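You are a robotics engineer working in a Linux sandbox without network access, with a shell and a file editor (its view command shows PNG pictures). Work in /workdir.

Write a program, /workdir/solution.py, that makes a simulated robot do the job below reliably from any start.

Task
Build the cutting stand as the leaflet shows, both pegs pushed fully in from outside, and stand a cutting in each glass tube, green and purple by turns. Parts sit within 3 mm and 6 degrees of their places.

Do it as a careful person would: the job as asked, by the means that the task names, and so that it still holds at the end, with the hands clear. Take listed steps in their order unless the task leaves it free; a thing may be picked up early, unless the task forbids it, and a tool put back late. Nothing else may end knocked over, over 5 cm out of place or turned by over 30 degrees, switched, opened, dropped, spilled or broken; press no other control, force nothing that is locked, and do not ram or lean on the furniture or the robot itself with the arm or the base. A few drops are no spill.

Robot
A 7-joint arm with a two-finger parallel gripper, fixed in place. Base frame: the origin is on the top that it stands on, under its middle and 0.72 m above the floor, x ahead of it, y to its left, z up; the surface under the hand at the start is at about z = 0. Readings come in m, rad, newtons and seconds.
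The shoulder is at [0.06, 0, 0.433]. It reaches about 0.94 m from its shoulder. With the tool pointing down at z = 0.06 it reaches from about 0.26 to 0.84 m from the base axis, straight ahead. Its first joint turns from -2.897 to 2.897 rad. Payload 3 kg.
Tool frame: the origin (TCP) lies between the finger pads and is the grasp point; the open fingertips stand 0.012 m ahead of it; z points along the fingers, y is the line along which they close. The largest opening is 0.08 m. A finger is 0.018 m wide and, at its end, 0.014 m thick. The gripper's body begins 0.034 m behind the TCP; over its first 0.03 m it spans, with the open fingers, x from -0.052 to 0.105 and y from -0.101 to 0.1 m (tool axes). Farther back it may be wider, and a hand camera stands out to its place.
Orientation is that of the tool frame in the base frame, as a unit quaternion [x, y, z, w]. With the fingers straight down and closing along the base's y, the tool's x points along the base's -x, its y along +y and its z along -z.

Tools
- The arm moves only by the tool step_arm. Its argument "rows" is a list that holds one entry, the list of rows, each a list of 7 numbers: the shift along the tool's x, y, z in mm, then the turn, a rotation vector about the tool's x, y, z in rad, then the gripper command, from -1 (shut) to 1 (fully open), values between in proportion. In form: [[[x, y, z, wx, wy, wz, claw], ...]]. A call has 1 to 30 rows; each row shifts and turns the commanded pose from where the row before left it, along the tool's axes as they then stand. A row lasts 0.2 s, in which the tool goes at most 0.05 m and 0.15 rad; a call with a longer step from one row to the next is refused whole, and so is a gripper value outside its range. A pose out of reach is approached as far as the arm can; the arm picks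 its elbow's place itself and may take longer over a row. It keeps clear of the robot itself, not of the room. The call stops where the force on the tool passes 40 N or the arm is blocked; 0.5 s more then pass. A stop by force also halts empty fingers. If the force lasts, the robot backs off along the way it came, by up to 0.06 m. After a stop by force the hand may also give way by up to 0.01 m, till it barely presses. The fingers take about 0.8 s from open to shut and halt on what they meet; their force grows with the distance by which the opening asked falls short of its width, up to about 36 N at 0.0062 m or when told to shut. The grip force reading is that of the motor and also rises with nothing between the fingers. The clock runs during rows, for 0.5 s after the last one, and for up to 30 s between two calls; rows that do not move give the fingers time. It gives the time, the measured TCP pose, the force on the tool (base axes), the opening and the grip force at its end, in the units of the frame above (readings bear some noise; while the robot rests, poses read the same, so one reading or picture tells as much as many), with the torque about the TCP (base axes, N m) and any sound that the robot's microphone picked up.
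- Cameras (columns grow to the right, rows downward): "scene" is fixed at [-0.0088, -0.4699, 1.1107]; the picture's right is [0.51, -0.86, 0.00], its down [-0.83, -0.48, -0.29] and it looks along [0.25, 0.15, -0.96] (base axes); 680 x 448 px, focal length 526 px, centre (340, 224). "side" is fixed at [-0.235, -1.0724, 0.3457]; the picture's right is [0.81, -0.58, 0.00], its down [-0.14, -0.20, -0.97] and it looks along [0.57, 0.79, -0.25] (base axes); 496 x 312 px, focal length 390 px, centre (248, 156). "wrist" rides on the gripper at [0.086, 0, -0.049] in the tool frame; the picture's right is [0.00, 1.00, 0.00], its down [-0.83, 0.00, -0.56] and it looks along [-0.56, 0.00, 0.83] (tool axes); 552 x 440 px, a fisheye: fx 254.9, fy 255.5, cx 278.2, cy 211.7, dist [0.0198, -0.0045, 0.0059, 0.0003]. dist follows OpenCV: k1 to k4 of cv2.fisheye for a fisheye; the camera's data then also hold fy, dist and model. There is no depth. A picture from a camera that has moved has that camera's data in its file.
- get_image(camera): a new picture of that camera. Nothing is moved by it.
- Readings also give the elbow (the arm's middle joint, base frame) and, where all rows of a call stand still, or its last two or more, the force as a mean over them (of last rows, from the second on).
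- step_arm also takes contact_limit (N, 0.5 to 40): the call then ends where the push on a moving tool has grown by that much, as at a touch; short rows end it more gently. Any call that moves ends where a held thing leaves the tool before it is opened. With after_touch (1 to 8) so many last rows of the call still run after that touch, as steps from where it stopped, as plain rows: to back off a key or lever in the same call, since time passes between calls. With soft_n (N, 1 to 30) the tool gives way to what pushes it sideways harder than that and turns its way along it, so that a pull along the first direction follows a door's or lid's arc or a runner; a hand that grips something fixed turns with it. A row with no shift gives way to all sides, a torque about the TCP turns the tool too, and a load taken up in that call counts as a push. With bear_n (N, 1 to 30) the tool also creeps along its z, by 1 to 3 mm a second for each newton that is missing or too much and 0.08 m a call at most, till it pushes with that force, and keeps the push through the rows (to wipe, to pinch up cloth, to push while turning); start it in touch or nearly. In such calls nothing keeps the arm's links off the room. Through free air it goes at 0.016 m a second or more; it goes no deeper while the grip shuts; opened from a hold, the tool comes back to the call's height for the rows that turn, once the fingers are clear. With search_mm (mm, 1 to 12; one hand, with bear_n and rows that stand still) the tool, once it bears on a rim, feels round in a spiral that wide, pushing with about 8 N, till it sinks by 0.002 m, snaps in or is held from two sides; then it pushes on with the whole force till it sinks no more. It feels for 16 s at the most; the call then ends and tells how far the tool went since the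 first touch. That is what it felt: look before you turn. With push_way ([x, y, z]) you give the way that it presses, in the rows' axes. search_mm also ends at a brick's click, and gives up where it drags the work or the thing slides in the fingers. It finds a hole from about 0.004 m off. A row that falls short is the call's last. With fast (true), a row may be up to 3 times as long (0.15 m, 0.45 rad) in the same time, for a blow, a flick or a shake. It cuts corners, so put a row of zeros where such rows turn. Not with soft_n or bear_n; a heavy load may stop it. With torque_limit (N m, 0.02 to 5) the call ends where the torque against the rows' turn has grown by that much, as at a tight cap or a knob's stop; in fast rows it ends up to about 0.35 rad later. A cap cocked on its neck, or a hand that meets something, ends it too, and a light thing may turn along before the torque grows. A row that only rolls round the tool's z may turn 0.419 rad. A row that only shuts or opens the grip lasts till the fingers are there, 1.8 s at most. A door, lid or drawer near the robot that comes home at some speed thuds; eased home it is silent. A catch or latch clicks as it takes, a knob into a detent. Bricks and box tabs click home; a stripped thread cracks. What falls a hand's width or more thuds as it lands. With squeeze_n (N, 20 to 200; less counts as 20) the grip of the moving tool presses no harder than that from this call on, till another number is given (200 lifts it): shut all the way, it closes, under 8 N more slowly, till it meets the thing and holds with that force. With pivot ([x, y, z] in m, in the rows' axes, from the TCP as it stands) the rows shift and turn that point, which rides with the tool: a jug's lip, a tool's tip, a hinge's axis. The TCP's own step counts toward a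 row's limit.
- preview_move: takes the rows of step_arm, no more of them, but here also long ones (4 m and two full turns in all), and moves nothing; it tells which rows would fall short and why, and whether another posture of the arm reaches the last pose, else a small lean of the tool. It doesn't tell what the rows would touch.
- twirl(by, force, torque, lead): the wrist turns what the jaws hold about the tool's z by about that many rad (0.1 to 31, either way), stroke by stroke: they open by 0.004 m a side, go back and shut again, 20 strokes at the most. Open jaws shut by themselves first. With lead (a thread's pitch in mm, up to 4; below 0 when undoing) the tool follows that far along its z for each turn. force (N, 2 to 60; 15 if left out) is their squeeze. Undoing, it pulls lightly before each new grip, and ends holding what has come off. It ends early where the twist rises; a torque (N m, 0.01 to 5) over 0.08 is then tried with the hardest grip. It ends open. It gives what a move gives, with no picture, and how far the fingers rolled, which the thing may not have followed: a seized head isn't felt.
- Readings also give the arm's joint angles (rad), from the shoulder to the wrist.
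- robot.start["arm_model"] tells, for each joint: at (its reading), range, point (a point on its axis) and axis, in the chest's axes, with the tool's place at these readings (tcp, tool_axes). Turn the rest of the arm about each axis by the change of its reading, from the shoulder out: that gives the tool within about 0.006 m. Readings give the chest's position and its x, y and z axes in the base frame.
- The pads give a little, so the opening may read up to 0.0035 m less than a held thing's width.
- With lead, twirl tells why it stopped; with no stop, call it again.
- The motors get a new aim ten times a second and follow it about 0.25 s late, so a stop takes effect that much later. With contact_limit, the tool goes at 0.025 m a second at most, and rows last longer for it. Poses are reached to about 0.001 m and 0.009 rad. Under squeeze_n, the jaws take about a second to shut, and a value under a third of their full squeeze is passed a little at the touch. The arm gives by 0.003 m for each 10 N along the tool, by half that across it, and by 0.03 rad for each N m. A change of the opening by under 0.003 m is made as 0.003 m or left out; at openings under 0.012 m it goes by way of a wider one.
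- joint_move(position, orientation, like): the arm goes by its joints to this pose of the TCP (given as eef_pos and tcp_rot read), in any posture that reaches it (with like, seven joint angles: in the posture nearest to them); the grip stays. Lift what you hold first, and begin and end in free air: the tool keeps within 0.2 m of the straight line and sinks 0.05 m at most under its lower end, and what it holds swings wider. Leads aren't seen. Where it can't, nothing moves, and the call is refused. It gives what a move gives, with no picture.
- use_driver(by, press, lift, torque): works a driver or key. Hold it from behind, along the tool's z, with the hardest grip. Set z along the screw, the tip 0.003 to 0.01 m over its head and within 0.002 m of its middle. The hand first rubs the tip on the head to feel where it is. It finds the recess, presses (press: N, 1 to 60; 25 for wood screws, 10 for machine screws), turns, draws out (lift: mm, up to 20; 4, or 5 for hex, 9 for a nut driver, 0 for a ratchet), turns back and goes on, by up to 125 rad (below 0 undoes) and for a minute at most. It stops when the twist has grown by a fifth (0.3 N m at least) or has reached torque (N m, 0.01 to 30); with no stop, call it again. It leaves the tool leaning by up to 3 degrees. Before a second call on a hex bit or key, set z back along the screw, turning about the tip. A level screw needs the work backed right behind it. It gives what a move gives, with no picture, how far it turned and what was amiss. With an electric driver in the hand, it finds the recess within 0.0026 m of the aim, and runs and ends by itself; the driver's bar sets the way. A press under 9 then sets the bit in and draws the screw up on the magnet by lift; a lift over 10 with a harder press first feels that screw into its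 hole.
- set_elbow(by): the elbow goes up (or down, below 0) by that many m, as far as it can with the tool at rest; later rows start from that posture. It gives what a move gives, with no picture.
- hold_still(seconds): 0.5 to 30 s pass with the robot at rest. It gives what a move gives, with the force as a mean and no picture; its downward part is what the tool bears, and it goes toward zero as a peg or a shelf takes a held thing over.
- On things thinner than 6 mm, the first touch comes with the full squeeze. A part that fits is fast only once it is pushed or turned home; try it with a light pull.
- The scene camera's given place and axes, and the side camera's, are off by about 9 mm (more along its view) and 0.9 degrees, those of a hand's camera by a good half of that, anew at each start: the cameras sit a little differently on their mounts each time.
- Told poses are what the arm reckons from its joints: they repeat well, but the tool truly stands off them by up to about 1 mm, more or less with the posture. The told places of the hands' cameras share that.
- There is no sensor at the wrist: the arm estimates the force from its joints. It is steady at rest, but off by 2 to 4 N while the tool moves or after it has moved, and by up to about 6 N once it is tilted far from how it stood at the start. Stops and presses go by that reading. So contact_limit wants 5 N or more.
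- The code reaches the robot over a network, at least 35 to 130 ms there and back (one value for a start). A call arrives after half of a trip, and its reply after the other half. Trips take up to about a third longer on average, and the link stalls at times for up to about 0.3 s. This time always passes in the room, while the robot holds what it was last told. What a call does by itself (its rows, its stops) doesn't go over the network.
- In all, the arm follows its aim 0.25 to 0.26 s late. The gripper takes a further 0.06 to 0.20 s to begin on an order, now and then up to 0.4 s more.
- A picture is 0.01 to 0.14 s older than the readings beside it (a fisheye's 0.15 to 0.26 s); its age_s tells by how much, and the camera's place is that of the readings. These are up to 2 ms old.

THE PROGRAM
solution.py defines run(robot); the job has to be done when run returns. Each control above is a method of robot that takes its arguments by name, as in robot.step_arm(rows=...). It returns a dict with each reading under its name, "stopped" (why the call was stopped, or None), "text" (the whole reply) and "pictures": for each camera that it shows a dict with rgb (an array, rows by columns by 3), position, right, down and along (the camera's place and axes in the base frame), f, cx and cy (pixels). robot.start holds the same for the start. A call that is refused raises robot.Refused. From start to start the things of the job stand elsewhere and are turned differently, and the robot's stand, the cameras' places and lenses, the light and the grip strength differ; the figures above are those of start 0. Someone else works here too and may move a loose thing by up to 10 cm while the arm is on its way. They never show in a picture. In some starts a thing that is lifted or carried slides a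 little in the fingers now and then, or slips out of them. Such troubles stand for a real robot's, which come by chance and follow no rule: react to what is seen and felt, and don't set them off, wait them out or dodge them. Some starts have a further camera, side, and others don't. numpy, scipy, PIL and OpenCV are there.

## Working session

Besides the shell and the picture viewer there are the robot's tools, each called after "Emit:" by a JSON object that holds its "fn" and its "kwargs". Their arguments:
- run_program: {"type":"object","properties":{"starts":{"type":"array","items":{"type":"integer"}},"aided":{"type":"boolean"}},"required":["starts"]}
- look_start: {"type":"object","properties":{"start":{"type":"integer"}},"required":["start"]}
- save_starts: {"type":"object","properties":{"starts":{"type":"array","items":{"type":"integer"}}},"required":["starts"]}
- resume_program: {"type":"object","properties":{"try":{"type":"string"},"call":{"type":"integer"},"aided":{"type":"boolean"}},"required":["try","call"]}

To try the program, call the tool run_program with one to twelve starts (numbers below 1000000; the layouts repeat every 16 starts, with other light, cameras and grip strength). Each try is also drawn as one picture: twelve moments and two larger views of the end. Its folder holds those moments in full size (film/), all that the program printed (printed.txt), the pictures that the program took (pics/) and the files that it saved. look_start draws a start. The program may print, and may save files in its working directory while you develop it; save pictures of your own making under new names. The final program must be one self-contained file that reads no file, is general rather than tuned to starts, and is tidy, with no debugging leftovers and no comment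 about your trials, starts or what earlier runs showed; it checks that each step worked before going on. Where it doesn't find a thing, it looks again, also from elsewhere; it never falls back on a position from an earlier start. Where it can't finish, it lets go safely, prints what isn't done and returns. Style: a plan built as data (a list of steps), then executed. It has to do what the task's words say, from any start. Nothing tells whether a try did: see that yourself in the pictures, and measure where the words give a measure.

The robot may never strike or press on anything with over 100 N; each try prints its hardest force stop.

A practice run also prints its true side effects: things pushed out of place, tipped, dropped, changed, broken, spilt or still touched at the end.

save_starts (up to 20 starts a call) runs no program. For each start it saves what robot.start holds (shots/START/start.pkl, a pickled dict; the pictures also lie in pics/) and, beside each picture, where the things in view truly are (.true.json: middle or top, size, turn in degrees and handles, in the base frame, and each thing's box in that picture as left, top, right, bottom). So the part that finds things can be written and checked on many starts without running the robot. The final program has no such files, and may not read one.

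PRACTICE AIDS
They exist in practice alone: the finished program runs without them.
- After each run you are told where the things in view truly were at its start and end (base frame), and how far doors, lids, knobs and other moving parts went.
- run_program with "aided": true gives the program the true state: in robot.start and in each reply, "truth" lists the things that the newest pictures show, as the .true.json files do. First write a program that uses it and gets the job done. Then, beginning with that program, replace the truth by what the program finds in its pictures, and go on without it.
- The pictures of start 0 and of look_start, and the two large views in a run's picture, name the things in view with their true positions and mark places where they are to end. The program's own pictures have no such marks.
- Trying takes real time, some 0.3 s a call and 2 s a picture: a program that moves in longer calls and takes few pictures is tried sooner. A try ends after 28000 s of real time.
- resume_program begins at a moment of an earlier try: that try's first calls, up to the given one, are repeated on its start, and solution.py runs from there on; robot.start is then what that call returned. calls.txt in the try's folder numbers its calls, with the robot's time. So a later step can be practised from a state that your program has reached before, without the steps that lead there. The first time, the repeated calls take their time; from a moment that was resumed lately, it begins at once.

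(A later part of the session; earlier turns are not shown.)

```bash
cd /workdir && cat src/25_plants.py src/30_reach.py src/40_arm.py
```

```text
# ---------------------------------------------------------------- cuttings in pictures

LEAVES = np.array([(0, 8, 134), (0, 14, 137), (0, 20, 139), (0, 26, 139), (0, 30, 139), (5, 14, 137), (-5, 14, 137),
                   (3, 22, 139), (-3, 22, 139), (6, -2, 146), (11, -3.5, 149), (0, 6, 153), (0, 0, 142), (0, 0, 150)]) * MM
LEAVES = np.concatenate([LEAVES, LEAVES * [-1, -1, 1]])
SPINE = np.outer(np.arange(1.5, 128, 4), EZ) * MM
BARE = np.array([(0, 0, -7), (0, 0, -4), (0, 0, -1.5), (0, 0, 166)]) * MM     # just past its two ends
HALO = Shape().solid([-6, -6, -4], [6, 6, 130]).solid([-15, -37, 125], [15, 37, 147]).solid([-19, -16, 140], [19, 16, 163])
PRINTED_PLANTS = Shape().solid([25, -1, 22], [178, 1, 70])
MIDDLE = pose(STEM_LENGTH / 2 * MM * EZ)
OTHER = {"green": "purple", "purple": "green"}


def broad(image, size):
    """The image without its bright features narrower than this."""
    return cv2.morphologyEx(image, cv2.MORPH_OPEN, cv2.getStructuringElement(cv2.MORPH_ELLIPSE, (size | 1, size | 1)))


@functools.lru_cache(32)
def tint(view, colour):
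    """How green or how purple each pixel is, from 0 to 1."""
    red, green, blue = cv2.split(cv2.GaussianBlur(view.rgb, (0, 0), 0.6) + 8)
    sign, most = (1, 0.12) if colour == "green" else (-1, 0.05)
    lead = sign * (3 * green - 1.5 * (red + blue)) / (red + green + blue)
    return np.clip((lead - broad(cv2.medianBlur(lead, 5), 15).clip(-0.06, most) - 0.07) / 0.2, 0, 1)


def tinted(view, colour, points, bodies):
    """Which points show in this colour, and which show at all: plants of the other colour hide them too."""
    pixels = view.project(points)
    hit = sample(cv2.dilate(tint(view, colour), np.ones((3, 3), np.uint8)), pixels) > 0.4
    shown = view.shows(points, bodies) & (hit | (sample(tint(view, OTHER[colour]), pixels) < 0.3))
    return hit & shown, shown


def likeness(cutting, changes, views):
    """How much the views show of a cutting after each of these changes of its pose, summed over its points."""
    total = np.zeros(len(changes))
    for view in views:
        poses, image = cutting.at(view.tool) @ changes, tint(view, cutting.colour)
        spine, leaves, bare = (points @ poses[:, :3, :3].transpose(0, 2, 1) + poses[:, None, :3, 3]
                               for points in (SPINE, LEAVES, BARE))
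        side = STEM_RADIUS * MM * unit(np.cross(poses[:, None, :3, 2], spine - view.eye))
        marks = [(leaves, 0.8), (bare, -0.7)] + [(spine + k * side, weight) for k, weight in
                                                 ((-2.1, -0.25), (-0.45, 0.5), (0.45, 0.5), (2.1, -0.25))]
        for points, weight in marks:
            pixels = view.project(points)
            total += weight * (sample(image, pixels) * view.inside(pixels, 0)).sum(1)
    return total


def fit_cutting(cutting, views, bodies, wide, about=MIDDLE):
    """Moves a cutting to where the views show it; wide tells how far off it may be, in the axes of about."""
    draw = np.random.default_rng(0)
    mean, scatter = np.zeros(6), np.diag(wide)
    for _ in range(14):
        tries = mean + draw.normal(size=(140, 6)) @ scatter.T
        changes = about @ pose(tries[:, :3], tries[:, 3:]) @ inv(about)
        best = tries[np.argsort(0.15 * ((tries / wide) ** 2).sum(1) - likeness(cutting, changes, views))[:20]]
        scatter = np.linalg.cholesky(0.7 * (best - mean).T @ (best - mean) / len(best) + 0.3 * scatter @ scatter.T)
        mean = best.mean(0)
    cutting.T = cutting.T @ about @ pose(mean[:3], mean[3:]) @ inv(about)
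    points = np.concatenate([SPINE, LEAVES[::2]])
    hits, shown = np.sum([tinted(v, cutting.colour, carry(cutting.at(v.tool), points), bodies) for v in views], (0, 2))
    return Match(hits / max(shown, 1), int(shown))


def stem_points(colour, views, bodies, centre, reach):
    """Points within reach of a centre where the views agree on a thin thing of this colour, and which views do."""
    points, stems = [], []
    page = inv(next(body for body in bodies if body.name == "leaflet").T)
    for view in views:
        distance, image = np.linalg.norm(centre - view.eye), tint(view, colour)
        thin = image - broad(image, int(3 + 3 * STEM_RADIUS * MM * view.focal[0] / max(distance - 0.08, 0.06)))
        pixels = np.argwhere(thin > 0.2)[:, ::-1]
        printed = PRINTED_PLANTS.hides(carry(page, view.eye), carry(page, view.eye + 2 * view.rays(pixels)))
        thin[tuple(pixels[printed].T[::-1])] = 0
        stems.append(cv2.dilate(thin, np.ones((2, 2), np.uint8)))
        pixels = np.argwhere(thin > 0.45)[:, ::-1]
        pixels = thinned(pixels[view.inside(pixels)], 2500)
        along = np.arange(max(distance - reach, 0.05), distance + reach, 0.003)
        cloud = (view.eye + view.rays(pixels)[:, None] * along[:, None]).reshape(-1, 3)
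        points.append(cloud[(np.abs(cloud[:, 2] - 0.09) < 0.092) & (np.linalg.norm(cloud - centre, axis=1) < reach)])
    points = np.unique(np.round(np.concatenate(points) / 0.002), axis=0) * 0.002
    hits = np.array([sample(thin, view.project(points)) > 0.35 for view, thin in zip(views, stems)])
    points, hits = points[hits.sum(0) >= 2], hits[:, hits.sum(0) >= 2]
    coloured, shown = np.stack([tinted(view, colour, points, bodies) for view in views], 1)
    likely = ((hits & shown).sum(0) >= 2) & (coloured.sum(0) >= 0.74 * shown.sum(0))
    return points[likely], (hits & shown)[:, likely].T


def stem_through(points, votes):
    """A pose whose z axis runs along the best straight row among the points, with its origin in the row's middle."""
    a, b = points[np.random.default_rng(len(points)).choice(len(points), (2, 6000), p=votes ** 3 / sum(votes ** 3))]
    apart = np.abs(np.linalg.norm(b - a, axis=1) - 0.085) < 0.055
    points, votes = thinned(points, 3000), thinned(votes, 3000)
    most, best = 24, None
    for start, end in zip(a[apart][:700], b[apart]):
        offsets = points - (start + end) / 2
        along = offsets @ unit(end - start)
        near = ((offsets ** 2).sum(1) - along ** 2 < 0.0025 ** 2) & (np.abs(along) < 0.1)
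        filled = np.zeros(41)
        np.maximum.at(filled, np.round(along[near] / 0.005).astype(int) + 20, votes[near])
        if filled.sum() > most:
            most, best = filled.sum(), points[near]
    if best is None:
        return None
    axes = np.linalg.svd(best - best.mean(0), full_matrices=False)[2]
    return frame(best.mean(0) + axes[0] * np.percentile((best - best.mean(0)) @ axes[0], [0, 100]).mean(), axes[0], axes[1])


def find_cuttings(colour, views, bodies, centre, reach, likely=()):
    """The cuttings of a colour that the views show near a centre; likely are poses to try first."""
    (points, hits), found, likely = stem_points(colour, views, bodies, centre, reach), [], list(likely)
    rolls = pose(turn=np.outer(np.arange(0, 180, 20) * DEG, EZ))
    slides = np.concatenate([pose(turn=flip * np.pi * EX) @ pose(shift * MM * EZ) @ inv(MIDDLE) @ rolls
                             for flip in (0, 1) for shift in range(-52, 53, 4)])
    for _ in range(len(likely) + 8):
        if likely:
            line, ways = likely.pop(0), [rolls]
        else:
            line = stem_through(points, hits.sum(1)) if len(points) > 10 else None
            ways = [slides, np.concatenate([pose(shift * MM * EZ) @ rolls for shift in range(-16, 17, 2)])]
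            if line is None:
                break
        cutting = Body(f"{colour} cutting", cutting_shape(), line, kind="cutting", colour=colour)
        for changes in ways:
            cutting.T = cutting.T @ changes[likeness(cutting, changes, views).argmax()]
            match = fit_cutting(cutting, views, bodies, spread([1.2, 1.2, 2], [1.5, 1.5, 10]))
        own = np.linalg.norm(carry(inv(cutting.T), points)[:, :2], axis=1) < 0.003
        if match.share > 0.78 and match.count > 20 * len(views) and own.sum() > 20:
            found.append(cutting)
            back = inv(cutting.T)
            for index, view in enumerate(views):
                hits[:, index] &= ~HALO.hides(carry(back, view.eye), carry(back, 3 * points - 2 * view.eye))
        left = (hits.sum(1) >= 2) & (np.linalg.norm(carry(inv(line), points)[:, :2], axis=1) > 0.004)
        points, hits = points[left], hits[left]
    return found


# ---------------------------------------------------------------- the arm's geometry

SHOULDER = np.array([0.06, 0.0, 0.433])
UPPER_ARM, FOREARM = np.array([0.0825, 0, 0.316]), np.array([-0.0825, 0, 0.384])
WRIST_OFFSET, HAND_LENGTH = 0.088, 0.207
Q_LOW = np.array([-2.862, -1.727, -2.862, 0.105, -2.862, -0.575, -3.647])
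Q_HIGH = np.array([2.862, 1.727, 2.862, 3.036, 2.862, 3.124, 2.076])
# Balls that cover the links: link, place in its axes, radius (mm).
BALLS = np.array([
    [0, 0, 0, -170, 62], [0, 0, -25, -100, 66], [0, 0, -62, -30, 66], [0, 0, -66, 0, 64],
    [1, 0, 66, 0, 64], [1, 0, 62, 30, 66], [1, 0, 25, 100, 66], [1, 0, 0, 160, 62],
    [2, -82, 0, -100, 62], [2, -50, 25, -55, 64], [2, 0, 56, 0, 58],
    [3, 0, -56, 0, 58], [3, -50, -25, 55, 64], [3, -82, 0, 100, 62],
    [4, 0, 0, -235, 60], [4, 0, 42, -185, 54], [4, 0, 76, -135, 40], [4, 0, 84, -85, 40], [4, 0, 76, -40, 46],
    [4, 0, 70, 0, 54],
    [5, 0, 5, 0, 56], [5, -44, 0, -5, 58], [5, -88, 0, -10, 54], [5, -88, 0, 40, 50]])
BALL_LINK, BALL_AT, BALL_RADIUS = BALLS[:, 0], BALLS[:, 1:4] * MM, BALLS[:, 4] * MM


def about(axis, angle):
    """Rotation matrices about one of the three axes."""
    R = np.zeros(np.shape(angle) + (3, 3))
    i, j = (axis + 1) % 3, (axis + 2) % 3
    R[..., axis, axis] = 1
    R[..., i, i] = R[..., j, j] = np.cos(angle)
    R[..., j, i], R[..., i, j] = np.sin(angle), -np.sin(angle)
    return R


def wrap(angle, middle=0.0):
    return (angle - middle + np.pi) % (2 * np.pi) - np.pi + middle


def forward(q):
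    """The tool's pose and the middles of the balls, for a stack of postures."""
    turns = [about(2, q[..., 0])]
    for joint in range(1, 7):
        turns.append(turns[-1] @ about(1 if joint % 2 else 2, q[..., joint]))
    elbow = SHOULDER + turns[2] @ UPPER_ARM
    wrist = elbow + turns[3] @ FOREARM
    tool = pose(wrist - WRIST_OFFSET * turns[5][..., 0] + HAND_LENGTH * turns[6][..., 2])
    tool[..., :3, :3] = turns[6]
    origins = [SHOULDER, SHOULDER, elbow, elbow, wrist, wrist]
    return tool, np.stack([origins[link] + turns[link] @ at for link, at in zip(BALL_LINK, BALL_AT)], -2)


def postures(T, last=np.linspace(Q_LOW[6] + 0.02, Q_HIGH[6] - 0.02, 100)):
    """The postures that reach a pose of the tool, at these angles of the last joint."""
    R6 = T[:3, :3] @ about(2, -last)
    span = T[:3, 3] - HAND_LENGTH * T[:3, 2] + WRIST_OFFSET * R6[..., 0] - SHOULDER
    a, b = np.linalg.norm(UPPER_ARM), np.linalg.norm(FOREARM)
    straight = np.arctan2(UPPER_ARM[0], UPPER_ARM[2]) - np.arctan2(FOREARM[0], FOREARM[2])
    found = []
    with np.errstate(invalid="ignore"):
        q4 = straight + np.arccos(((span ** 2).sum(-1) - a * a - b * b) / (2 * a * b))
        span4 = UPPER_ARM @ about(1, q4) + FOREARM
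        span6 = np.einsum("nji,nj->ni", R6, span)
        swing = np.arccos(span4[:, 2] / np.hypot(span6[:, 0], span6[:, 2]))
        for side in (1, -1):
            q6 = wrap(np.arctan2(-span6[:, 0], span6[:, 2]) + side * swing, 1.27)
            span5 = np.einsum("nij,nj->ni", about(1, q6), span6)
            q5 = wrap(np.arctan2(span4[:, 1], span4[:, 0]) - np.arctan2(span5[:, 1], span5[:, 0]))
            R3 = R6 @ about(1, -q6) @ about(2, -q5) @ about(1, -q4)
            for lean in (1, -1):
                q1 = np.arctan2(lean * R3[:, 1, 2], lean * R3[:, 0, 2])
                q3 = np.arctan2(lean * R3[:, 2, 1], -lean * R3[:, 2, 0])
                found.append(np.stack([q1, lean * np.arccos(R3[:, 2, 2].clip(-1, 1)), q3, q4, q5, q6, last], -1))
        q = np.concatenate(found)
        return q[((q > Q_LOW) & (q < Q_HIGH)).all(-1)]


def strain(q):
    """How awkward postures are: near a joint's limit, stretched out, or twisted away from elbow-up."""
    spare = np.minimum(q - Q_LOW, Q_HIGH - q)
    spare[..., 3] = np.minimum(3 * (Q_HIGH[3] - q[..., 3]), q[..., 3] - 0.6)
    return (8 * (np.maximum(0.4 - spare, 0) ** 2).sum(-1) + 0.25 * q[..., 2] ** 2 + 0.12 * q[..., 4] ** 2
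            + 0.4 * np.maximum(np.abs(q[..., 0]) - 2.0, 0))


def follow(q, poses):
    """The posture q and those that follow it along these poses; None where the arm can't go on smoothly."""
    path = [q]
    for T in poses:
        options = postures(T, q[6] + np.linspace(-0.5, 0.5, 41))
        jump = np.linalg.norm(options - q, axis=-1)
        if not len(options) or jump.min() > 0.9:
            return None
        q = options[np.argmin(jump + 0.3 * strain(options))]
        path.append(q)


def spare_reach(poses):
    """By how much poses are within reach, by a quick test that passes all that the arm can reach, and some more."""
    span = poses[..., :3, 3] - HAND_LENGTH * poses[..., :3, 2] - SHOULDER
    along = (span * poses[..., :3, 2]).sum(-1)
    across = np.sqrt(np.maximum((span ** 2).sum(-1) - along ** 2, 0))
    return np.minimum(0.718 - np.hypot(along, across - WRIST_OFFSET), np.hypot(along, across + WRIST_OFFSET) - 0.22)


def line_up(corners, shift=0.012, turn=0.1):
    """Poses close together along the straight ways from each of these poses to the next."""
    poses = [corners[0][None]]
    for A, B in zip(corners, corners[1:]):
        distance, angle = gap(A, B)
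        count = int(np.ceil(max(distance / shift, angle / turn, 1e-6)))
        poses.append(blend(A, B, np.arange(1, count + 1) / count))
    return np.concatenate(poses)


# ---------------------------------------------------------------- free room

FAR = 0.03      # gaps are measured up to this
ARM_MARGIN, SWING_MARGIN = 0.012, 0.025
LEAST_GAP = {"mounting": 3.0, "leaflet": 4.0, "counter": 8.0, "cutting": -9.0}     # mm; leaves may be brushed


def placed(poses, shape):
    """Middles, axes and half sizes of a shape's blocks at each of these poses."""
    blocks = np.array(shape.blocks)
    middle = np.einsum("kij,mj->kmi", poses[:, :3, :3], blocks[:, :3]) + poses[:, None, :3, 3]
    return (middle.reshape(-1, 3), np.repeat(poses[:, :3, :3], len(blocks), 0), np.tile(blocks[:, 3:], (len(poses), 1)))


def block_gaps(a, b):
    """At least how far blocks are apart, pair by pair, by their separating axes."""
    (middle_a, axes_a, half_a), (middle_b, axes_b, half_b) = a, b
    R = axes_a.transpose(0, 2, 1) @ axes_b
    t = np.einsum("nki,nk->ni", axes_a, middle_b - middle_a)
    size, i, j = np.abs(R), [1, 2, 0], [2, 0, 1]
    faces_a = np.abs(t) - half_a - np.einsum("nij,nj->ni", size, half_b)
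    faces_b = np.abs(np.einsum("nij,ni->nj", R, t)) - half_b - np.einsum("nij,ni->nj", size, half_a)
    crossed = (np.abs(t[:, j, None] * R[:, i] - t[:, i, None] * R[:, j])
               - half_a[:, i, None] * size[:, j] - half_a[:, j, None] * size[:, i]
               - half_b[:, None, i] * size[:, :, j] - half_b[:, None, j] * size[:, :, i])
    sine = np.sqrt(np.maximum(1 - R ** 2, 1e-9))
    crossed = np.where(sine > 0.05, crossed / sine, -1).reshape(-1, 9)
    return np.hstack([faces_a, faces_b, crossed]).max(1)


def ball_gaps(middles, radii, blocks):
    """Gaps between balls (..., balls, 3) and blocks, as (..., balls, blocks)."""
    centre, axes, half = blocks
    off = np.abs(np.einsum("...nk,nki->...ni", middles[..., None, :] - centre, axes)) - half
    return np.linalg.norm(np.maximum(off, 0), axis=-1) - radii[:, None]


class Room:
    """The blocks of these bodies, to be kept clear of."""

    def __init__(self, bodies):
        parts = [placed(body.at()[None], body.shape) for body in bodies]
        self.blocks = tuple(np.concatenate(column) for column in zip(*parts))
        self.extent = np.einsum("nij,nj->ni", np.abs(self.blocks[1]), self.blocks[2])
        self.least = np.array([LEAST_GAP.get(body.kind, 0.7) * MM for body in bodies for _ in body.shape.blocks])

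    def gaps(self, poses, shape, far=FAR):
        """For a shape at each of these poses, the gap to each block of the room, up to far."""
        middle, axes, half = placed(poses, shape)
        extent = np.einsum("nij,nj->ni", np.abs(axes), half) + far
        near = np.ones((len(middle), len(self.extent)), bool)
        for axis in range(3):
            near &= np.abs(middle[:, axis, None] - self.blocks[0][:, axis]) < extent[:, axis, None] + self.extent[:, axis]
        mine, theirs = np.nonzero(near)
        gaps = np.full(near.shape, far)
        gaps[mine, theirs] = block_gaps((middle[mine], axes[mine], half[mine]), [c[theirs] for c in self.blocks])
        return gaps.reshape(len(poses), -1, len(self.extent)).min(1).clip(None, far)

    def tightness(self, poses, shape, exempt=None):
        """A cost for each pose that grows as the shape comes near to blocks, and is infinite where it's too near.

        exempt gives for each block a gap that is accepted as it is.
        """
        chunks = np.array_split(poses, len(poses) // 800 + 1)
        gaps = np.concatenate([self.gaps(chunk, shape, 0.016) for chunk in chunks if len(chunk)] or [self.least[None][:0]])
        if exempt is not None:
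            gaps[gaps >= exempt] = FAR
        cost = np.where(self.least < 0, 0.25 * (1 - gaps / 0.004).clip(0) ** 2, (1 - (gaps - self.least) / 0.007).clip(0) ** 2)
        return np.where((gaps < self.least).any(1), np.inf, cost.sum(1))

    def gap(self, poses, shape):
        return self.gaps(poses, shape).min(1)

    def arm_gap(self, q, loads):
        """For a stack of postures, the least gap round the arm's links: to the room, to each other and to the loads.

        loads lists the shapes that go with the tool, each with its pose in the tool's axes.
        """
        tool, balls = forward(q)
        column, inner, outer, wrist = BALL_LINK <= 1, BALL_LINK <= 2, BALL_LINK >= 2, BALL_LINK >= 4
        apart = np.linalg.norm(balls[:, column, None] - balls[:, None, wrist], axis=-1)
        least = (apart - BALL_RADIUS[column, None] - BALL_RADIUS[wrist]).min((1, 2)) + 0.01
        tall = self.blocks[0][:, 2] + self.extent[:, 2] > balls[:, outer, 2].min() - BALL_RADIUS.max() - FAR
        gaps = ball_gaps(balls[:, outer], BALL_RADIUS[outer], [c[tall] for c in self.blocks])
        least = np.minimum(least, gaps.min((1, 2), initial=FAR))
        for shape, T in loads:
            back = inv(tool @ T)
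            local = np.einsum("kij,knj->kni", back[:, :3, :3], balls[:, inner]) + back[:, None, :3, 3]
            least = np.minimum(least, ball_gaps(local, BALL_RADIUS[inner], placed(np.eye(4)[None], shape)).min((1, 2)))
        return least

    def load_gap(self, tools, loads):
        return np.min([self.gap(tools @ T, shape) for shape, T in loads], 0)

    def posture_path(self, corners, loads, near=None):
        """The easiest postures along these poses of the tool that keep clear, with their cost; or (inf, None)."""
        options = postures(corners[0])
        cost = strain(options) + (0 if near is None else 0.12 * np.abs(options - near).sum(-1))
        options, cost = options[np.argsort(cost)], np.sort(cost)
        poses = line_up(corners, 0.05, 0.3)[1:]
        for _ in range(6):
            if not len(options):
                break
            if self.arm_gap(options[:1], loads)[0] > ARM_MARGIN:
                path = follow(options[0], poses)
                if path is not None and self.arm_gap(path, loads).min() > ARM_MARGIN:
                    return cost[0] - strain(path[0]) + strain(path).max(), path
            other = np.abs(options - options[0]).max(-1) > 0.5
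            options, cost = options[other], cost[other]
        return np.inf, None

    def swing_clear(self, a, b, loads):
        """Whether the arm can go straight by its joints from one posture to another."""
        q = np.linspace(a, b, int(np.abs(b - a).max() / 0.035) + 3)
        tools = forward(q)[0]
        places = tools[:, :3, 3]
        share = np.clip((places - places[0]) @ unit(places[-1] - places[0]), 0, np.linalg.norm(places[-1] - places[0]))
        stray = np.linalg.norm(places - places[0] - share[:, None] * unit(places[-1] - places[0]), axis=-1)
        if stray.max() > 0.17 or places[:, 2].min() < places[[0, -1], 2].min() - 0.035:
            return False
        gaps = np.minimum(self.load_gap(tools, loads), self.arm_gap(q, loads))
        gone = np.abs(q - a).max(-1)
        leeway = np.minimum(gaps[0] + 0.05 * gone, gaps[-1] + 0.05 * gone[::-1]) - 0.002
        return bool((gaps >= np.minimum(SWING_MARGIN, leeway)).all())

    def routes(self, start, goal, loads):
        """Lists of postures by which the arm can get from one posture to another, the shortest first."""
        stops = []
        for q in (start, goal):
            tool = forward(q)[0]
            for height in (0.06, 0.15, 0.26):
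                outward = unit((tool[:3, 3] - SHOULDER) * [1, 1, 0])
                spread_out = np.clip(0.45 - outward @ (tool[:3, 3] - SHOULDER), -height / 2, height / 2)
                path = follow(q, line_up([tool, moved(tool, height * EZ + spread_out * outward)], 0.05)[1:])
                stops += [] if path is None else [path[-1]]
            toward = np.arctan2(*(tool[:3, 3] - SHOULDER)[1::-1]).clip(-2.6, 2.6)
            stops.append(np.array([toward, -0.2, 0, 2.15, 0, 1.19, q[6]]))
        stops += [(a + b) / 2 for a, b in ((stops[0], stops[-2]), (stops[len(stops) // 2 - 1], stops[-1]))]
        nodes = [start, goal] + stops
        length = np.abs(np.array(nodes)[:, None] - nodes).max(-1) + 0.5
        orders = [(0,) + via + (1,) for count in range(5) for via in itertools.permutations(range(2, len(nodes)), count)]
        clear = functools.lru_cache(None)(lambda i, j: self.swing_clear(nodes[i], nodes[j], loads))
        for order in sorted(orders, key=lambda o: sum(length[i, j] for i, j in zip(o, o[1:]))):
            if all(clear(i, j) for i, j in zip(order, order[1:])):
                yield [nodes[i] for i in order[1:]]


# ---------------------------------------------------------------- driving the arm

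WIDEST = 0.08
ROW_TIME = 0.2


class Arm:
    """The robot's controls, in terms of poses in the base frame."""

    def __init__(self, robot):
        self.robot = robot
        self.hand = Body("hand", None)
        self.mounts = collections.defaultdict(Mount)
        self._note(robot.start)
        self.aim = self.T       # the commanded pose, from which the next rows go on
        self.opening = min(self.width, WIDEST)
        self.first = {name: self._view(name, picture) for name, picture in robot.start["pictures"].items()}
        self.at_rest = True

    @property
    def T(self):
        return self.hand.T

    def _note(self, reply):
        self.hand.T = pose(reply["eef_pos"])
        self.hand.T[:3, :3] = Rotation.from_quat(reply["tcp_rot"]).as_matrix()
        self.q, self.stopped = np.array(reply["joint angles"], float), reply.get("stopped")
        self.width, self.squeeze = reply["width"], reply["grasp_force"]
        self.force = np.array(reply["force"], float)  # dev
        self.hand.shape = hand_shape(round(self.width, 3))
        self.at_rest = False

    def _view(self, camera, picture):
        return View(picture, self.mounts[camera], self.T, round(self.width, 3))

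    def _send(self, moves, **options):
        claw = float(np.clip(2 * self.opening / WIDEST - 1, -1, 1))
        rows = [[float(v) for v in move * [1e3, 1e3, 1e3, 1, 1, 1]] + [claw] for move in moves]
        self._note(self.robot.step_arm(rows=[rows], **options))

    def _arrived(self, aim):
        """Notes the commanded pose, unless the tool has stayed far from it."""
        distance, angle = gap(self.T, aim)
        near = distance < 0.005 and angle < 0.04
        self.aim = aim if near else self.T
        return near

    def glide(self, corners, speed=0.06, touch=None, rest=False, **options):
        """Goes straight from pose to pose; touch (N) ends it at a contact. Tells whether it got there."""
        way = [self.aim] + list(corners)
        poses = line_up(way, speed * ROW_TIME, 0.06)
        moves = [twist(move) for move in inv(poses[:-1]) @ poses[1:]] + [np.zeros(6)] * (2 if rest else 0)
        if touch:
            options["contact_limit"] = touch
        for some in np.array_split(np.array(moves), -(-len(moves) // 30)):
            self._send(some, **options)
            if self.stopped:
                poses = line_up(way, 0.0003, 0.003)
                self._arrived(poses[np.argmin(((poses - self.T)[:, :3] ** 2 @ [0.01, 0.01, 0.01, 1]).sum(1))])
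                return False
        self.at_rest = rest
        return self._arrived(way[-1])

    def jaws(self, opening, squeeze=None):
        self.opening = min(opening, WIDEST)
        self._send(np.zeros((3, 6)), **({"squeeze_n": squeeze} if squeeze else {}))
        self.at_rest = True

    def swing(self, q):
        """Goes by its joints to this posture. Tells whether the robot took the order."""
        T = forward(q)[0]
        try:
            self._note(self.robot.joint_move(position=T[:3, 3].tolist(), like=q.tolist(),
                                             orientation=Rotation.from_matrix(T[:3, :3]).as_quat().tolist()))
        except self.robot.Refused:
            return False
        self._arrived(T)
        return True

    def look(self, camera="wrist"):
        if not self.at_rest:
            self._send(np.zeros((1, 6)))
            self.at_rest = True
        view = self._view(camera, self.robot.get_image(camera=camera)["pictures"][camera])
        self.hand.T = view.tool
        return view
```

```bash
cd /workdir && cat src/50_grips.py src/55_plan.py src/70_bench.py
```

```text
# ---------------------------------------------------------------- grips

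# T is the tool's pose in the part's axes; the fingers come at the part with this opening and close to this width.
Grip = collections.namedtuple("Grip", "T width opening cost")
TIPS = {"end": [(0, 0, -TENON)], "rail": [(-END_AT, 0, -5), (END_AT, 0, -5)], "peg": [(24, 0, 0)],
        "tube": [(0, 0, 0)], "cutting": [(0, 0, 0)]}    # the points that go in first


def grips_at(point, closing, tilt, width, cost, spare=14):
    """The two grips, one each way round, that point down the part's z and then lean about the closing direction."""
    T = frame(np.array(point) * MM, -EZ, np.cross(closing, -EZ)) @ pose(turn=tilt * DEG * EY)
    return [Grip(T @ turned(turn), width * MM, (width + spare) * MM, cost) for turn in (0, np.pi)]


def fingertip(tilt):
    """How far the fingers' lowest corner lies under the TCP, in mm, when the tool leans by so many degrees."""
    return 12 * np.cos(tilt * DEG) + 9.5 * np.abs(np.sin(tilt * DEG))


def poor_sight(kind, grip):
    """A cost for a grip with which the hand's camera sees the part's tips badly."""
    camera, tips = grip.T @ CAMERA, np.array(TIPS[kind]) * MM
    if kind == "rail":
        slots = carry(inv(camera), tips)
        return 1.2 * (np.abs(np.arctan2(slots[:, 1], slots[:, 2]) / DEG + 12).min() > 27)
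    return (max(26 - np.arccos(unit(camera[:3, 3] - tips[0])[2]) / DEG, 0) / 12) ** 2


@functools.lru_cache(None)
def grips(kind):
    """All the grips that are worth trying on a kind of part."""
    found = []
    if kind == "end":
        for tilt in steps(90, 15):
            found += grips_at((0, 0, 86), EX, tilt, 11.8, 0, 16)
            for x in steps(10, 2.5) if tilt else [0]:
                found += grips_at((x, 0, 88), EY, tilt, 28, 1 + abs(x) / 10)
    elif kind == "rail":
        for x, tilt, above in itertools.product(steps(96, 8), steps(50, 10), (-8.5, -3.5)):
            found += grips_at((x, 0, above + fingertip(tilt)), EY, tilt, 56, (x / 45) ** 2 + 1.5 * (above > -5), 12)
    elif kind == "peg":
        for tilt, back in itertools.product(steps(60, 15), (0, 3)):
            x = -2 - back - fingertip(90 - abs(tilt)) * (tilt <= 0) - 12 * (tilt > 0)
            found += grips_at((x, 0, fingertip(tilt) - 5.2), EY, tilt, 14, 0.1 * back, 12)
        for tilt in steps(75, 15):
            found += grips_at((4, 0, fingertip(tilt) - 5.2), EX, tilt, 39.5, 1, 12)
        return [grip._replace(T=pose(turn=quarter * np.pi / 2 * EX) @ grip.T) for quarter in range(4) for grip in found]
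    else:
        for yaw, tilt in itertools.product(range(0, 180, 15), steps(90, 15)):
            found += grips_at((0, 0, TUBE_LENGTH - 13), heading(yaw * DEG), tilt, 2 * TUBE_RADIUS, 0)
    found = [grip._replace(cost=grip.cost + poor_sight(kind, grip)) for grip in found]
    if kind == "rail":
        found += [grip._replace(T=pose(turn=np.pi * EX) @ grip.T) for grip in found]
    return found


def stem_tools(cutting, ways):
    """Poses of the tool in a cutting's axes. Each way gives, in mm and degrees: the height on the stem, the roll round
    it from straight above, the tilt towards the leaves, the skew, how far the fingers reach under the stem, and a turn.
    """
    height, roll, tilt, skew, under, turn = np.asarray(ways, float).T
    down = frame((0, 0, 0), EZ, 0.01 * EX - cutting.at()[2, :3])
    x = -6 * np.clip(tilt / 15, -1, 1)
    z = (fingertip(tilt) - under + x * np.sin(tilt * DEG)) / np.cos(tilt * DEG)
    return (down @ pose(np.outer(height * MM, EZ), np.outer(roll * DEG, EZ)) @ frame((0, 0, 0), EX, EZ)
            @ turned(skew * DEG) @ pose(turn=np.outer(tilt * DEG, EY)) @ pose(-MM * np.column_stack([x, 0 * x, z]))
            @ turned(np.pi * (turn > 0)))


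def stem_grips(cutting):
    """Firm grips on a cutting's stem, with which it can be stood in a tube."""
    lying = abs(cutting.at()[2, 2]) < 0.7
    ways = np.array(list(itertools.product((116, 106, 94, 80), steps(16, 4) if lying else range(0, 360, 15),
                                           range(-60, 16, 15), [0], (4.5, 7, 10) if lying else [10], (0, 1))))
    costs = (116 - ways[:, 0]) / 30 + lying * np.abs(ways[:, 1]) / 20 + 0.12 * (10 - ways[:, 4])
    return [Grip(T, 2 * STEM_RADIUS * MM, 0.016, cost) for T, cost in zip(stem_tools(cutting, ways), costs)]


def scant_grips(cutting, room):
    """The grips that find the most room on a cutting in a tight spot; they only serve to move it elsewhere."""
    draw, found = np.random.default_rng(0), []
    for skew, opening in ((6, 0.014), (28, 0.024)):
        hand, own = hand_shape(opening), Room([cutting])
        high = np.array([124, 35, 60, skew, 6, 1])
        low = np.array([6, -35, -60, -skew, 2, -1])
        ways = draw.uniform(low, high, (4000, 6))
        for scale in 0.1 * 0.65 ** np.arange(6):
            tools = cutting.at() @ stem_tools(cutting, ways)
            gaps = np.minimum((room.gaps(tools, hand, 0.012) - room.least.clip(-0.004)).min(1), own.gap(tools, hand) + 0.004)
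            gaps = np.minimum(gaps, 0.3 * spare_reach(tools) - 0.002).clip(None, 0.004) + 0.3 * MM * ways[:, 4]
            best = ways[np.argsort(-gaps)[:50]]
            costs = 3 + skew / 20 - best[:, 4] / 3
            found += [Grip(T, 2 * STEM_RADIUS * MM, opening, cost) for T, cost in zip(stem_tools(cutting, best), costs)]
            ways = np.clip(np.repeat(best, 12, 0) + scale * (high - low) * draw.normal(size=(600, 6)), low, high)
    return found


def pinched(kind, T, grip):
    """The pose in the tool's axes that a part at T takes as the pads close on it."""
    across = T[1, :3]
    if kind in ("tube", "cutting"):
        normal = T[:3, :3] @ unit(across * [1, 1, 0])
    else:
        normal = T[:3, :3] @ np.round(across)
    T = pose(turn=np.cross(normal, EY)) @ T
    return moved(T, -EY * carry(T, np.zeros(3) if kind == "cutting" else grip.T[:3, 3]))


# ---------------------------------------------------------------- ways to take a part and to put it

Take = collections.namedtuple("Take", "part grip approach lift q cost")
Put = collections.namedtuple("Put", "goal way retreat q cost")
Seat = collections.namedtuple("Seat", "goals way")      # goals(grip) gives the part's poses and their costs


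def shifted(T, shifts):
    return [moved(T, shift) for shift in shifts]


class Planner:
    """Finds how a part can be taken from where it is and put at a seat, with the bench as it stands."""

    def __init__(self, bench, part):
        self.bench, self.part = bench, part
        self.room = bench.room([part])
        self.outside = bench.room([part] + bench.group(bench.base))
        self.brush = (4 if part.kind == "cutting" else 1) * MM      # how far the part's blocks may be cut into

    def hand_tightness(self, tools, options):
        """For tool poses, each with its grip, how tight it is for the open hand, and how far from upright."""
        cost = np.where(spare_reach(tools) > 0, 0.6 * np.arccos(-tools[:, 2, 2].clip(-1, 1)) ** 2, np.inf)
        openings = np.array([grip.opening for grip in options])
        for opening in np.unique(openings):
            some = (openings == opening) & np.isfinite(cost)
            cost[some] += self.room.tightness(tools[some], hand_shape(opening))
        return cost

    def lifts(self):
        """Ways, as shifts, by which the part itself gets free: straight up, or a little up, aside and up."""
        T, shape = self.part.at(), self.part.shape
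        resting = self.room.gaps(T[None], shape)[0].clip(None, 0) - 1.5 * self.brush

        def rise(shift, heights, clear):
            return next((shift + h * EZ for h in heights if self.room.gap(moved(T, shift + h * EZ)[None], shape)[0] > clear),
                        shift + heights[-1] * EZ)

        free = rise(0 * EZ, (0.012, 0.026, 0.048), 0.003)
        ways = [[free]] + [[free, free + far * heading(yaw_of(T) + angle * DEG)]
                           for far in (0.03, 0.06, 0.11) for angle in range(0, 360, 45)]
        found = []
        for way in ways:
            way = way + [rise(way[-1], (0.05, 0.075, 0.1, 0.13), SWING_MARGIN)]
            poses = line_up(shifted(T, [0 * EZ] + way), 0.006)
            cost = self.room.tightness(poses, shape, resting).max() + self.room.tightness(poses[-1:], shape)[0]
            found.append((cost + (len(way) > 2) * (1 + 5 * np.linalg.norm(way[1][:2])), way))
        return sorted((entry for entry in found if np.isfinite(entry[0])), key=lambda entry: entry[0])

    def ways_out(self, tool, hand, T, more=()):
        """The ways, as shifts, by which the open hand gets clear of the part at T, each with its cost."""
        own, back = Room([Body("own", self.part.shape, T)]), -tool[:3, 2]
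        for way in ([0.06 * back], [0.06 * EZ], [0.025 * back, 0.025 * back + 0.06 * EZ], *more):
            poses = line_up(shifted(tool, [0 * EZ] + way), 0.006)
            cost = self.room.tightness(poses, hand)[2:].max()
            if np.isfinite(cost) and own.gap(poses, hand).min() > -self.brush and self.room.gap(poses[-1:], hand)[0] > 0.005:
                yield cost, way

    def take(self, grip, lifts):
        """How to come at the part with a grip and to lift it; None where that can't be done."""
        tool, hand = self.part.at() @ grip.T, hand_shape(grip.opening)
        for extra, lift in lifts:
            tight = self.room.tightness(line_up(shifted(tool, [0 * EZ] + lift), 0.008), hand_shape(grip.width))
            if np.isfinite(tight.max()):
                for cost, way in self.ways_out(tool, hand, self.part.at(), [lift]):
                    effort, q = self.room.posture_path(shifted(tool, way[::-1] + [0 * EZ] + lift), [(hand, np.eye(4))])
                    if q is not None:
                        return Take(self.part, grip, way[::-1], lift, q[0], extra + tight[2:].max() + cost + effort)
                return None
        return None

    def put(self, grip, goal, way):
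        """How to bring the part to a goal along a way of shifts, and to leave it there; None where that can't be done."""
        tool, shape = goal @ grip.T, self.part.shape
        loads = [(hand_shape(grip.width), np.eye(4)), (shape, inv(grip.T))]
        poses = line_up(shifted(tool, way + [0 * EZ]), 0.008)
        resting = self.outside.gaps(goal[None], shape)[0].clip(0) - 2 * MM
        tight = self.room.tightness(poses, loads[0][0]).max() + self.outside.tightness(poses @ loads[1][1], shape, resting).max()
        if np.isfinite(tight):
            for cost, retreat in self.ways_out(tool, hand_shape(grip.opening), goal):
                effort, q = self.room.posture_path(shifted(tool, way + [0 * EZ] + retreat), loads)
                return None if q is None else Put(goal, way, retreat, q[0], tight + cost + effort)
        return None

    def goals(self, options, seat):
        """Every pair of a grip and a goal at which the hand has room, as (cost, index of the grip, goal)."""
        entries = [(cost, index, goal) for index, grip in enumerate(options) for goal, cost in zip(*seat.goals(grip))]
        costs, indices, goals = (np.array(column) for column in zip(*entries))
        tools = goals @ np.array([grip.T for grip in options])[indices]
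        costs = costs + self.hand_tightness(tools, [options[index] for index in indices])
        return [entry for entry in zip(costs, indices, goals) if np.isfinite(entry[0])]

    def best_put(self, options, seat):
        """The best of these grips for putting the part at a seat, and how to do it; (None, None) if none will do."""
        grip, best = None, None
        for cost, index, goal in sorted(self.goals(options, seat), key=lambda entry: entry[0]):
            if best and cost > best.cost - 0.1:
                break
            put = self.put(options[index], goal, seat.way)
            if put and (not best or cost + put.cost < best.cost):
                grip, best = options[index], put._replace(cost=cost + put.cost)
        return grip, best

    def best_take(self, options, seat):
        """The best way to take the part such that it can then be put at the seat; None if there is none."""
        tools, lifts, own = self.part.at() @ np.array([grip.T for grip in options]), self.lifts(), Room([self.part])
        costs = np.array([grip.cost for grip in options]) + self.hand_tightness(tools, options)
        order = [index for index in np.argsort(costs)[:np.isfinite(costs).sum()]
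                 if own.gap(tools[index, None], hand_shape(options[index].opening))[0] > MM - self.brush]
        takes, puts, best, tried = {}, {}, None, 0
        for batch in np.array_split(order, len(order) // 120 + 1) if order and lifts else ():
            if best:
                break
            pairs = [(costs[batch[k]] + cost, batch[k], goal) for cost, k, goal in self.goals([options[i] for i in batch], seat)]
            for cost, index, goal in sorted(pairs, key=lambda entry: entry[0]):
                if best and (cost > best.cost - 0.5 or tried > 60):
                    break
                key = np.round(goal @ options[index].T, 3).tobytes()
                if takes.get(index, True) is None or puts.get(key, True) is None:
                    continue
                tried += bool(best)
                if index not in takes:
                    takes[index] = self.take(options[index], lifts)
                if takes[index] and key not in puts:
                    puts[key] = self.put(options[index], goal, seat.way)
                if takes[index] and puts[key] and (not best or cost + takes[index].cost + puts[key].cost < best.cost):
                    best = takes[index]._replace(cost=cost + takes[index].cost + puts[key].cost)
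        return best

    def parking(self):
        """A seat on a free part of the table, from which the part can be taken anew."""
        bench, part = self.bench, self.part
        row = np.linspace(bench.tray.T[:3, 3], bench.board.T[:3, 3], 16)
        spots = (row[:, None] + np.outer(steps(0.24, 0.04), bench.board.T[:3, 1])).reshape(-1, 3) * [1, 1, 0]
        free = ball_gaps(spots[:, None] + 0.03 * EZ, np.zeros(1), bench.room([part, bench.table]).blocks).min((1, 2))
        cost = ((np.linalg.norm(spots, axis=1) - 0.52) / 0.15) ** 2 + ((0.17 - free).clip(0) / 0.03) ** 2
        up = part.at()[2, :3]
        if part.kind != "cutting":
            ups = [np.round(up / np.abs(up).max() / 1.999)]
        else:
            ups = np.array([unit(up * [1, 1, 0])] if abs(up[2]) < 0.7 else [EX, -EX, EY, -EY]) + 0.08 * EZ
        goals, costs = [], []
        for up, index, yaw in itertools.product(ups, np.argsort(cost)[:4], np.arange(12) * 30 * DEG):
            T = turned(yaw) @ inv(frame((0, 0, 0), up, np.roll(up, 1)))
            middles, axes, half = placed(T[None], part.shape)
            lowest = (middles[:, 2] - (np.abs(axes[:, 2]) * half).sum(1)).min()
            goals.append(moved(T, spots[index] - middles[0] * [1, 1, 0] + (1.2 * MM - lowest) * EZ))
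            costs.append(cost[index] - 30 * lowest + (part.kind == "cutting") * (1 + T[:3, 2] @ unit(spots[index])))
        return Seat(lambda grip: (goals, costs), [0.06 * EZ])


# ---------------------------------------------------------------- what stands where

FLAT = spread([8, 8, 0.8], [0.25, 0.25, 4])     # a thing that lies on the table, its place roughly known
MOUNT_SPREAD = spread([5, 5, 9], 0.8)
GOOD_MATCH = 0.74


class Bench:
    """The things on the table as far as they are known, and ways to look at them and to get about among them."""

    def __init__(self, arm):
        self.arm = arm
        self.table = Body("table", table_shape())
        self.bodies = [self.table, Body("mounting", mounting_shape())]
        self.board, self.tray = Body("board", board_shape()), Body("tray", tray_shape())
        self.base, self.leaflet = Body("base", base_shape()), Body("leaflet", leaflet_shape())
        self.parts = [Body("lower rail", rail_shape(40.6), spot(0, 0, 20), self.tray, "rail"),
                      Body("top rail", rail_shape(28.8), spot(0, 87, 20), self.tray, "rail")]
        self.parts += [Body("end", end_shape(), spot(x, -90, 26, 90), self.tray) for x in (5, 85)]
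        self.parts += [Body("peg", peg_shape(), spot(x, -92.5, 15, 90), self.tray) for x in (-112, -67)]
        self.parts += [Body("tube", tube_shape(), spot(x, 0, SHEET), self.board) for x in RACK_HOLES]
        self.counter = Body("counter", counter_shape(), parent=self.board)
        self.rests = {self.board: np.eye(4), self.tray: np.eye(4), self.base: spot(0, 0, BASE_TOP), self.leaflet: LEAFLET_LEAN}
        self.sightings = []

    def group(self, body):
        """A body with all that ride on it."""
        return [body] + [b for b in self.parts + [self.counter] if b is not body and body in b.chain()]

    def held(self):
        return [body for body in self.bodies if body.parent is self.arm.hand]

    def room(self, without=()):
        return Room([body for body in self.bodies if body.parent is not self.arm.hand and body not in without])

    def loads(self):
        return [(self.arm.hand.shape, np.eye(4))] + [(body.shape, body.T) for body in self.held()]

    def go(self, q):
        """Takes the arm to a posture through free air."""
        for _ in range(4):
            start = self.arm.q
            for route in itertools.islice(self.room().routes(start, q, self.loads()), 6):
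                for stop in route:
                    if not self.arm.swing(stop):
                        break
                    if self.arm.stopped:
                        raise Trouble(f"the arm was stopped on its way: {self.arm.stopped}")
                else:
                    return
                if self.arm.q is not start:
                    break
            else:
                break
        raise Trouble("no free way for the arm")

    def vantage(self, points, distance, taken=(), floor=0.0, steep=1.0):
        """A posture from which the hand's camera sees these points, from another side than the views taken."""
        centre, lens = points.mean(0), self.arm.first["wrist"]
        sides = [EZ] + [np.cos(up * DEG) * heading(round_ * DEG) + np.sin(up * DEG) * EZ
                        for up in (75, 60, 45, 30) for round_ in range(0, 360, 30)]
        options = list(itertools.product(sides, (1, 0.75, 1.35), np.arange(8) * 45 * DEG))
        side, scale, roll = (np.array(column) for column in zip(*options))
        cameras = np.array([frame(centre + s * k * distance, -s, np.cross(s, EX + 0.01 * EY)) for s, k, _ in options])
        tools = cameras @ turned(roll) @ inv(CAMERA)
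        cost = 2 * np.abs(np.log(scale)) + steep * np.arccos(side[:, 2]) ** 2
        for view in taken:
            cost += 3 * np.exp((side @ unit(view.eye - centre) - 1) / 0.12) + 0.3 * tools[:, :3, 0] @ view.tool[:3, 0]
        room, loads = self.room(), self.loads()
        able = np.nonzero((spare_reach(tools) > 0) & (tools[:, 2, 3] > floor))[0]
        able = able[room.load_gap(tools[able], loads) > SWING_MARGIN]
        least, best = np.inf, None
        for index in able[np.argsort(cost[able])][:260]:
            if cost[index] > least:
                break
            total = cost[index] + 6 * (1 - lens.imagined(tools[index]).shows(points, self.bodies).mean())
            if total < least:
                effort, path = room.posture_path([tools[index]], loads, self.arm.q)
                if total + 0.6 * effort < least:
                    least, best = total + 0.6 * effort, path[0]
        if best is None:
            raise Trouble("no place to look from")
        return best

    def look_at(self, points, distance, taken=(), floor=0.0, steep=1.0):
        self.go(self.vantage(points, distance, taken, floor, steep))
        return self.arm.look()

    @staticmethod
    def patch(T, x, y, z):
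        """A grid of points in a body's axes, given by their ranges in mm."""
        return carry(T, np.array(list(itertools.product(np.linspace(*x, 5), np.linspace(*y, 4), [z]))) * MM)

    # ------------------------------------------------------------ the first survey

    def spy(self, body, views, centre, reach, yaws, cell):
        """Looks for a large thing with its riders in each of the views, and notes where it shows in them."""
        members = [b for b in self.group(body) if b.kind not in ("peg", "tube")]
        others = [b for b in self.bodies if b not in members]
        place, seen = body.T, False
        for view in views:
            best, sighting = GOOD_MATCH, None
            for _, T in scan(members, [self.rests[body]], centre, reach, yaws, [view], cell, 3):
                if any(gap(T, b.T)[0] < 0.17 for b in (self.board, self.tray, self.base) if b in others):
                    continue
                body.T = T
                found = fit([view], [(body, T, spread(8, [1, 1, 4]))], others + members, (5, 3, 2)).values()
                count = sum(match.count for match in found)
                quality = sum(match.share * match.count for match in found) / (count + 0.04 * len(body.shape.points) + 1)
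                if quality > best:
                    points = thinned(np.concatenate([view.edges(b, others + members)[:, 2] for b in members]), 16)
                    best, place = quality, self.levelled(body)
                    sighting = (view, body, carry(inv(body.T), points), view.project(points))
            if sighting:
                seen = True
                self.sightings.append(sighting)
        body.T = place
        return seen

    def levelled(self, body):
        """The pose in which a large thing would rest exactly."""
        T = turned(yaw_of(body.T)) @ self.rests[body]
        T[:2, 3] = body.T[:2, 3]
        return T

    def calibrate(self, views):
        """Sets the cameras' mounts and the large things' places so that they agree with the sightings and the views."""
        mounts = list(dict.fromkeys(view.mount for view, _, _, _ in self.sightings))
        large = {body: self.levelled(body) for body in self.rests}

        def misses(x):
            for mount, (shift, turn) in zip(mounts, x[3 * len(large):].reshape(-1, 2, 3) * MOUNT_SPREAD.reshape(2, 3)):
                mount.T = pose(shift, turn)
            for (body, T), (dx, dy, yaw) in zip(large.items(), 0.03 * x.reshape(-1, 3)):
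                body.T = turned(yaw) @ T
                body.T[:3, 3] = T[:3, 3] + [dx, dy, 0]
            return np.concatenate([(view.project(carry(body.T, points)) - pixels).ravel()
                                   for view, body, points, pixels in self.sightings] + [x])

        misses(least_squares(misses, np.zeros(3 * len(large) + 6 * len(mounts)), loss="soft_l1", max_nfev=40).x)
        free = [(b, self.levelled(b), spread(4, 1) if b is self.leaflet else FLAT) for b in large]
        return fit(views, free + [(mount, np.eye(4), MOUNT_SPREAD) for mount in mounts], self.bodies, (4, 3, 2, 2))

    def find_layout(self):
        """Finds the board, the tray, the base and the leaflet roughly, from high above."""
        arm, scene = self.arm, self.arm.first["scene"]
        middle = scene.on_level(scene.centre, 0)
        if arm.T[2, 3] < 0.35:
            arm.glide([moved(arm.T, (0.36 - arm.T[2, 3]) * EZ)], 0.1)
        ceiling = Body("unknown", Shape(opaque=False).solid([-2000, -2000, 0], [2000, 2000, 290]))
        ceiling.T = frame(SHOULDER * [1, 1, 0], EZ, middle - SHOULDER) @ spot(2130, 0, 0)
        self.bodies.append(ceiling)
        places = [middle + 0.25 * heading(angle * DEG) * (angle > 0) for angle in (0, 360, 120, 240, 60, 180, 300)]
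        views, taken = [scene], []
        for place in places:
            taken.append(self.look_at(self.patch(pose(place), (-200, 200), (-200, 200), 0), 0.52, taken[-1:], 0.33, 3))
            views = views[len(taken) > 1:] + [taken[-1], arm.look("scene")]
            for body in (self.board, self.tray, self.base):
                if body not in self.bodies and self.spy(body, views, middle, 0.65, np.arange(120) * 3 * DEG, 0.004):
                    self.bodies += self.group(body)
            if self.board in self.bodies and self.leaflet not in self.bodies:
                behind, yaws = carry(self.board.T, [-0.28, 0.25, 0]), yaw_of(self.board.T) + steps(24, 2) * DEG
                if self.spy(self.leaflet, views + taken[:-1], behind, 0.26, yaws, 0.004):
                    self.bodies.append(self.leaflet)
            missing = [body.name for body in self.rests if body not in self.bodies]
            if not missing:
                self.bodies.remove(ceiling)
                return taken
            views = views[:1] if len(taken) == 1 else []
        raise Trouble("not found: " + ", ".join(missing))

    def survey(self):
        """Measures where everything stands, and with that how the cameras truly sit."""
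        views = self.find_layout()
        tour = [(self.tray, ((-130, 130), (-110, 110), 25), 0.27, 2), (self.base, ((-135, 135), (-40, 40), 1), 0.26, 1),
                (self.board, ((-190, 190), (-40, 300), 20), 0.36, 4)]
        for body, area, distance, count in tour:
            taken = []
            for _ in range(count):
                taken.append(self.look_at(self.patch(body.T, *area), distance, taken, 0.2))
                self.spy(body, taken[-1:], body.T[:3, 3], 0.13, yaw_of(body.T) + steps(30, 1.5) * DEG, 0.002)
            views += taken
        views.append(self.arm.look("scene"))
        self.calibrate(views)
        return views
```

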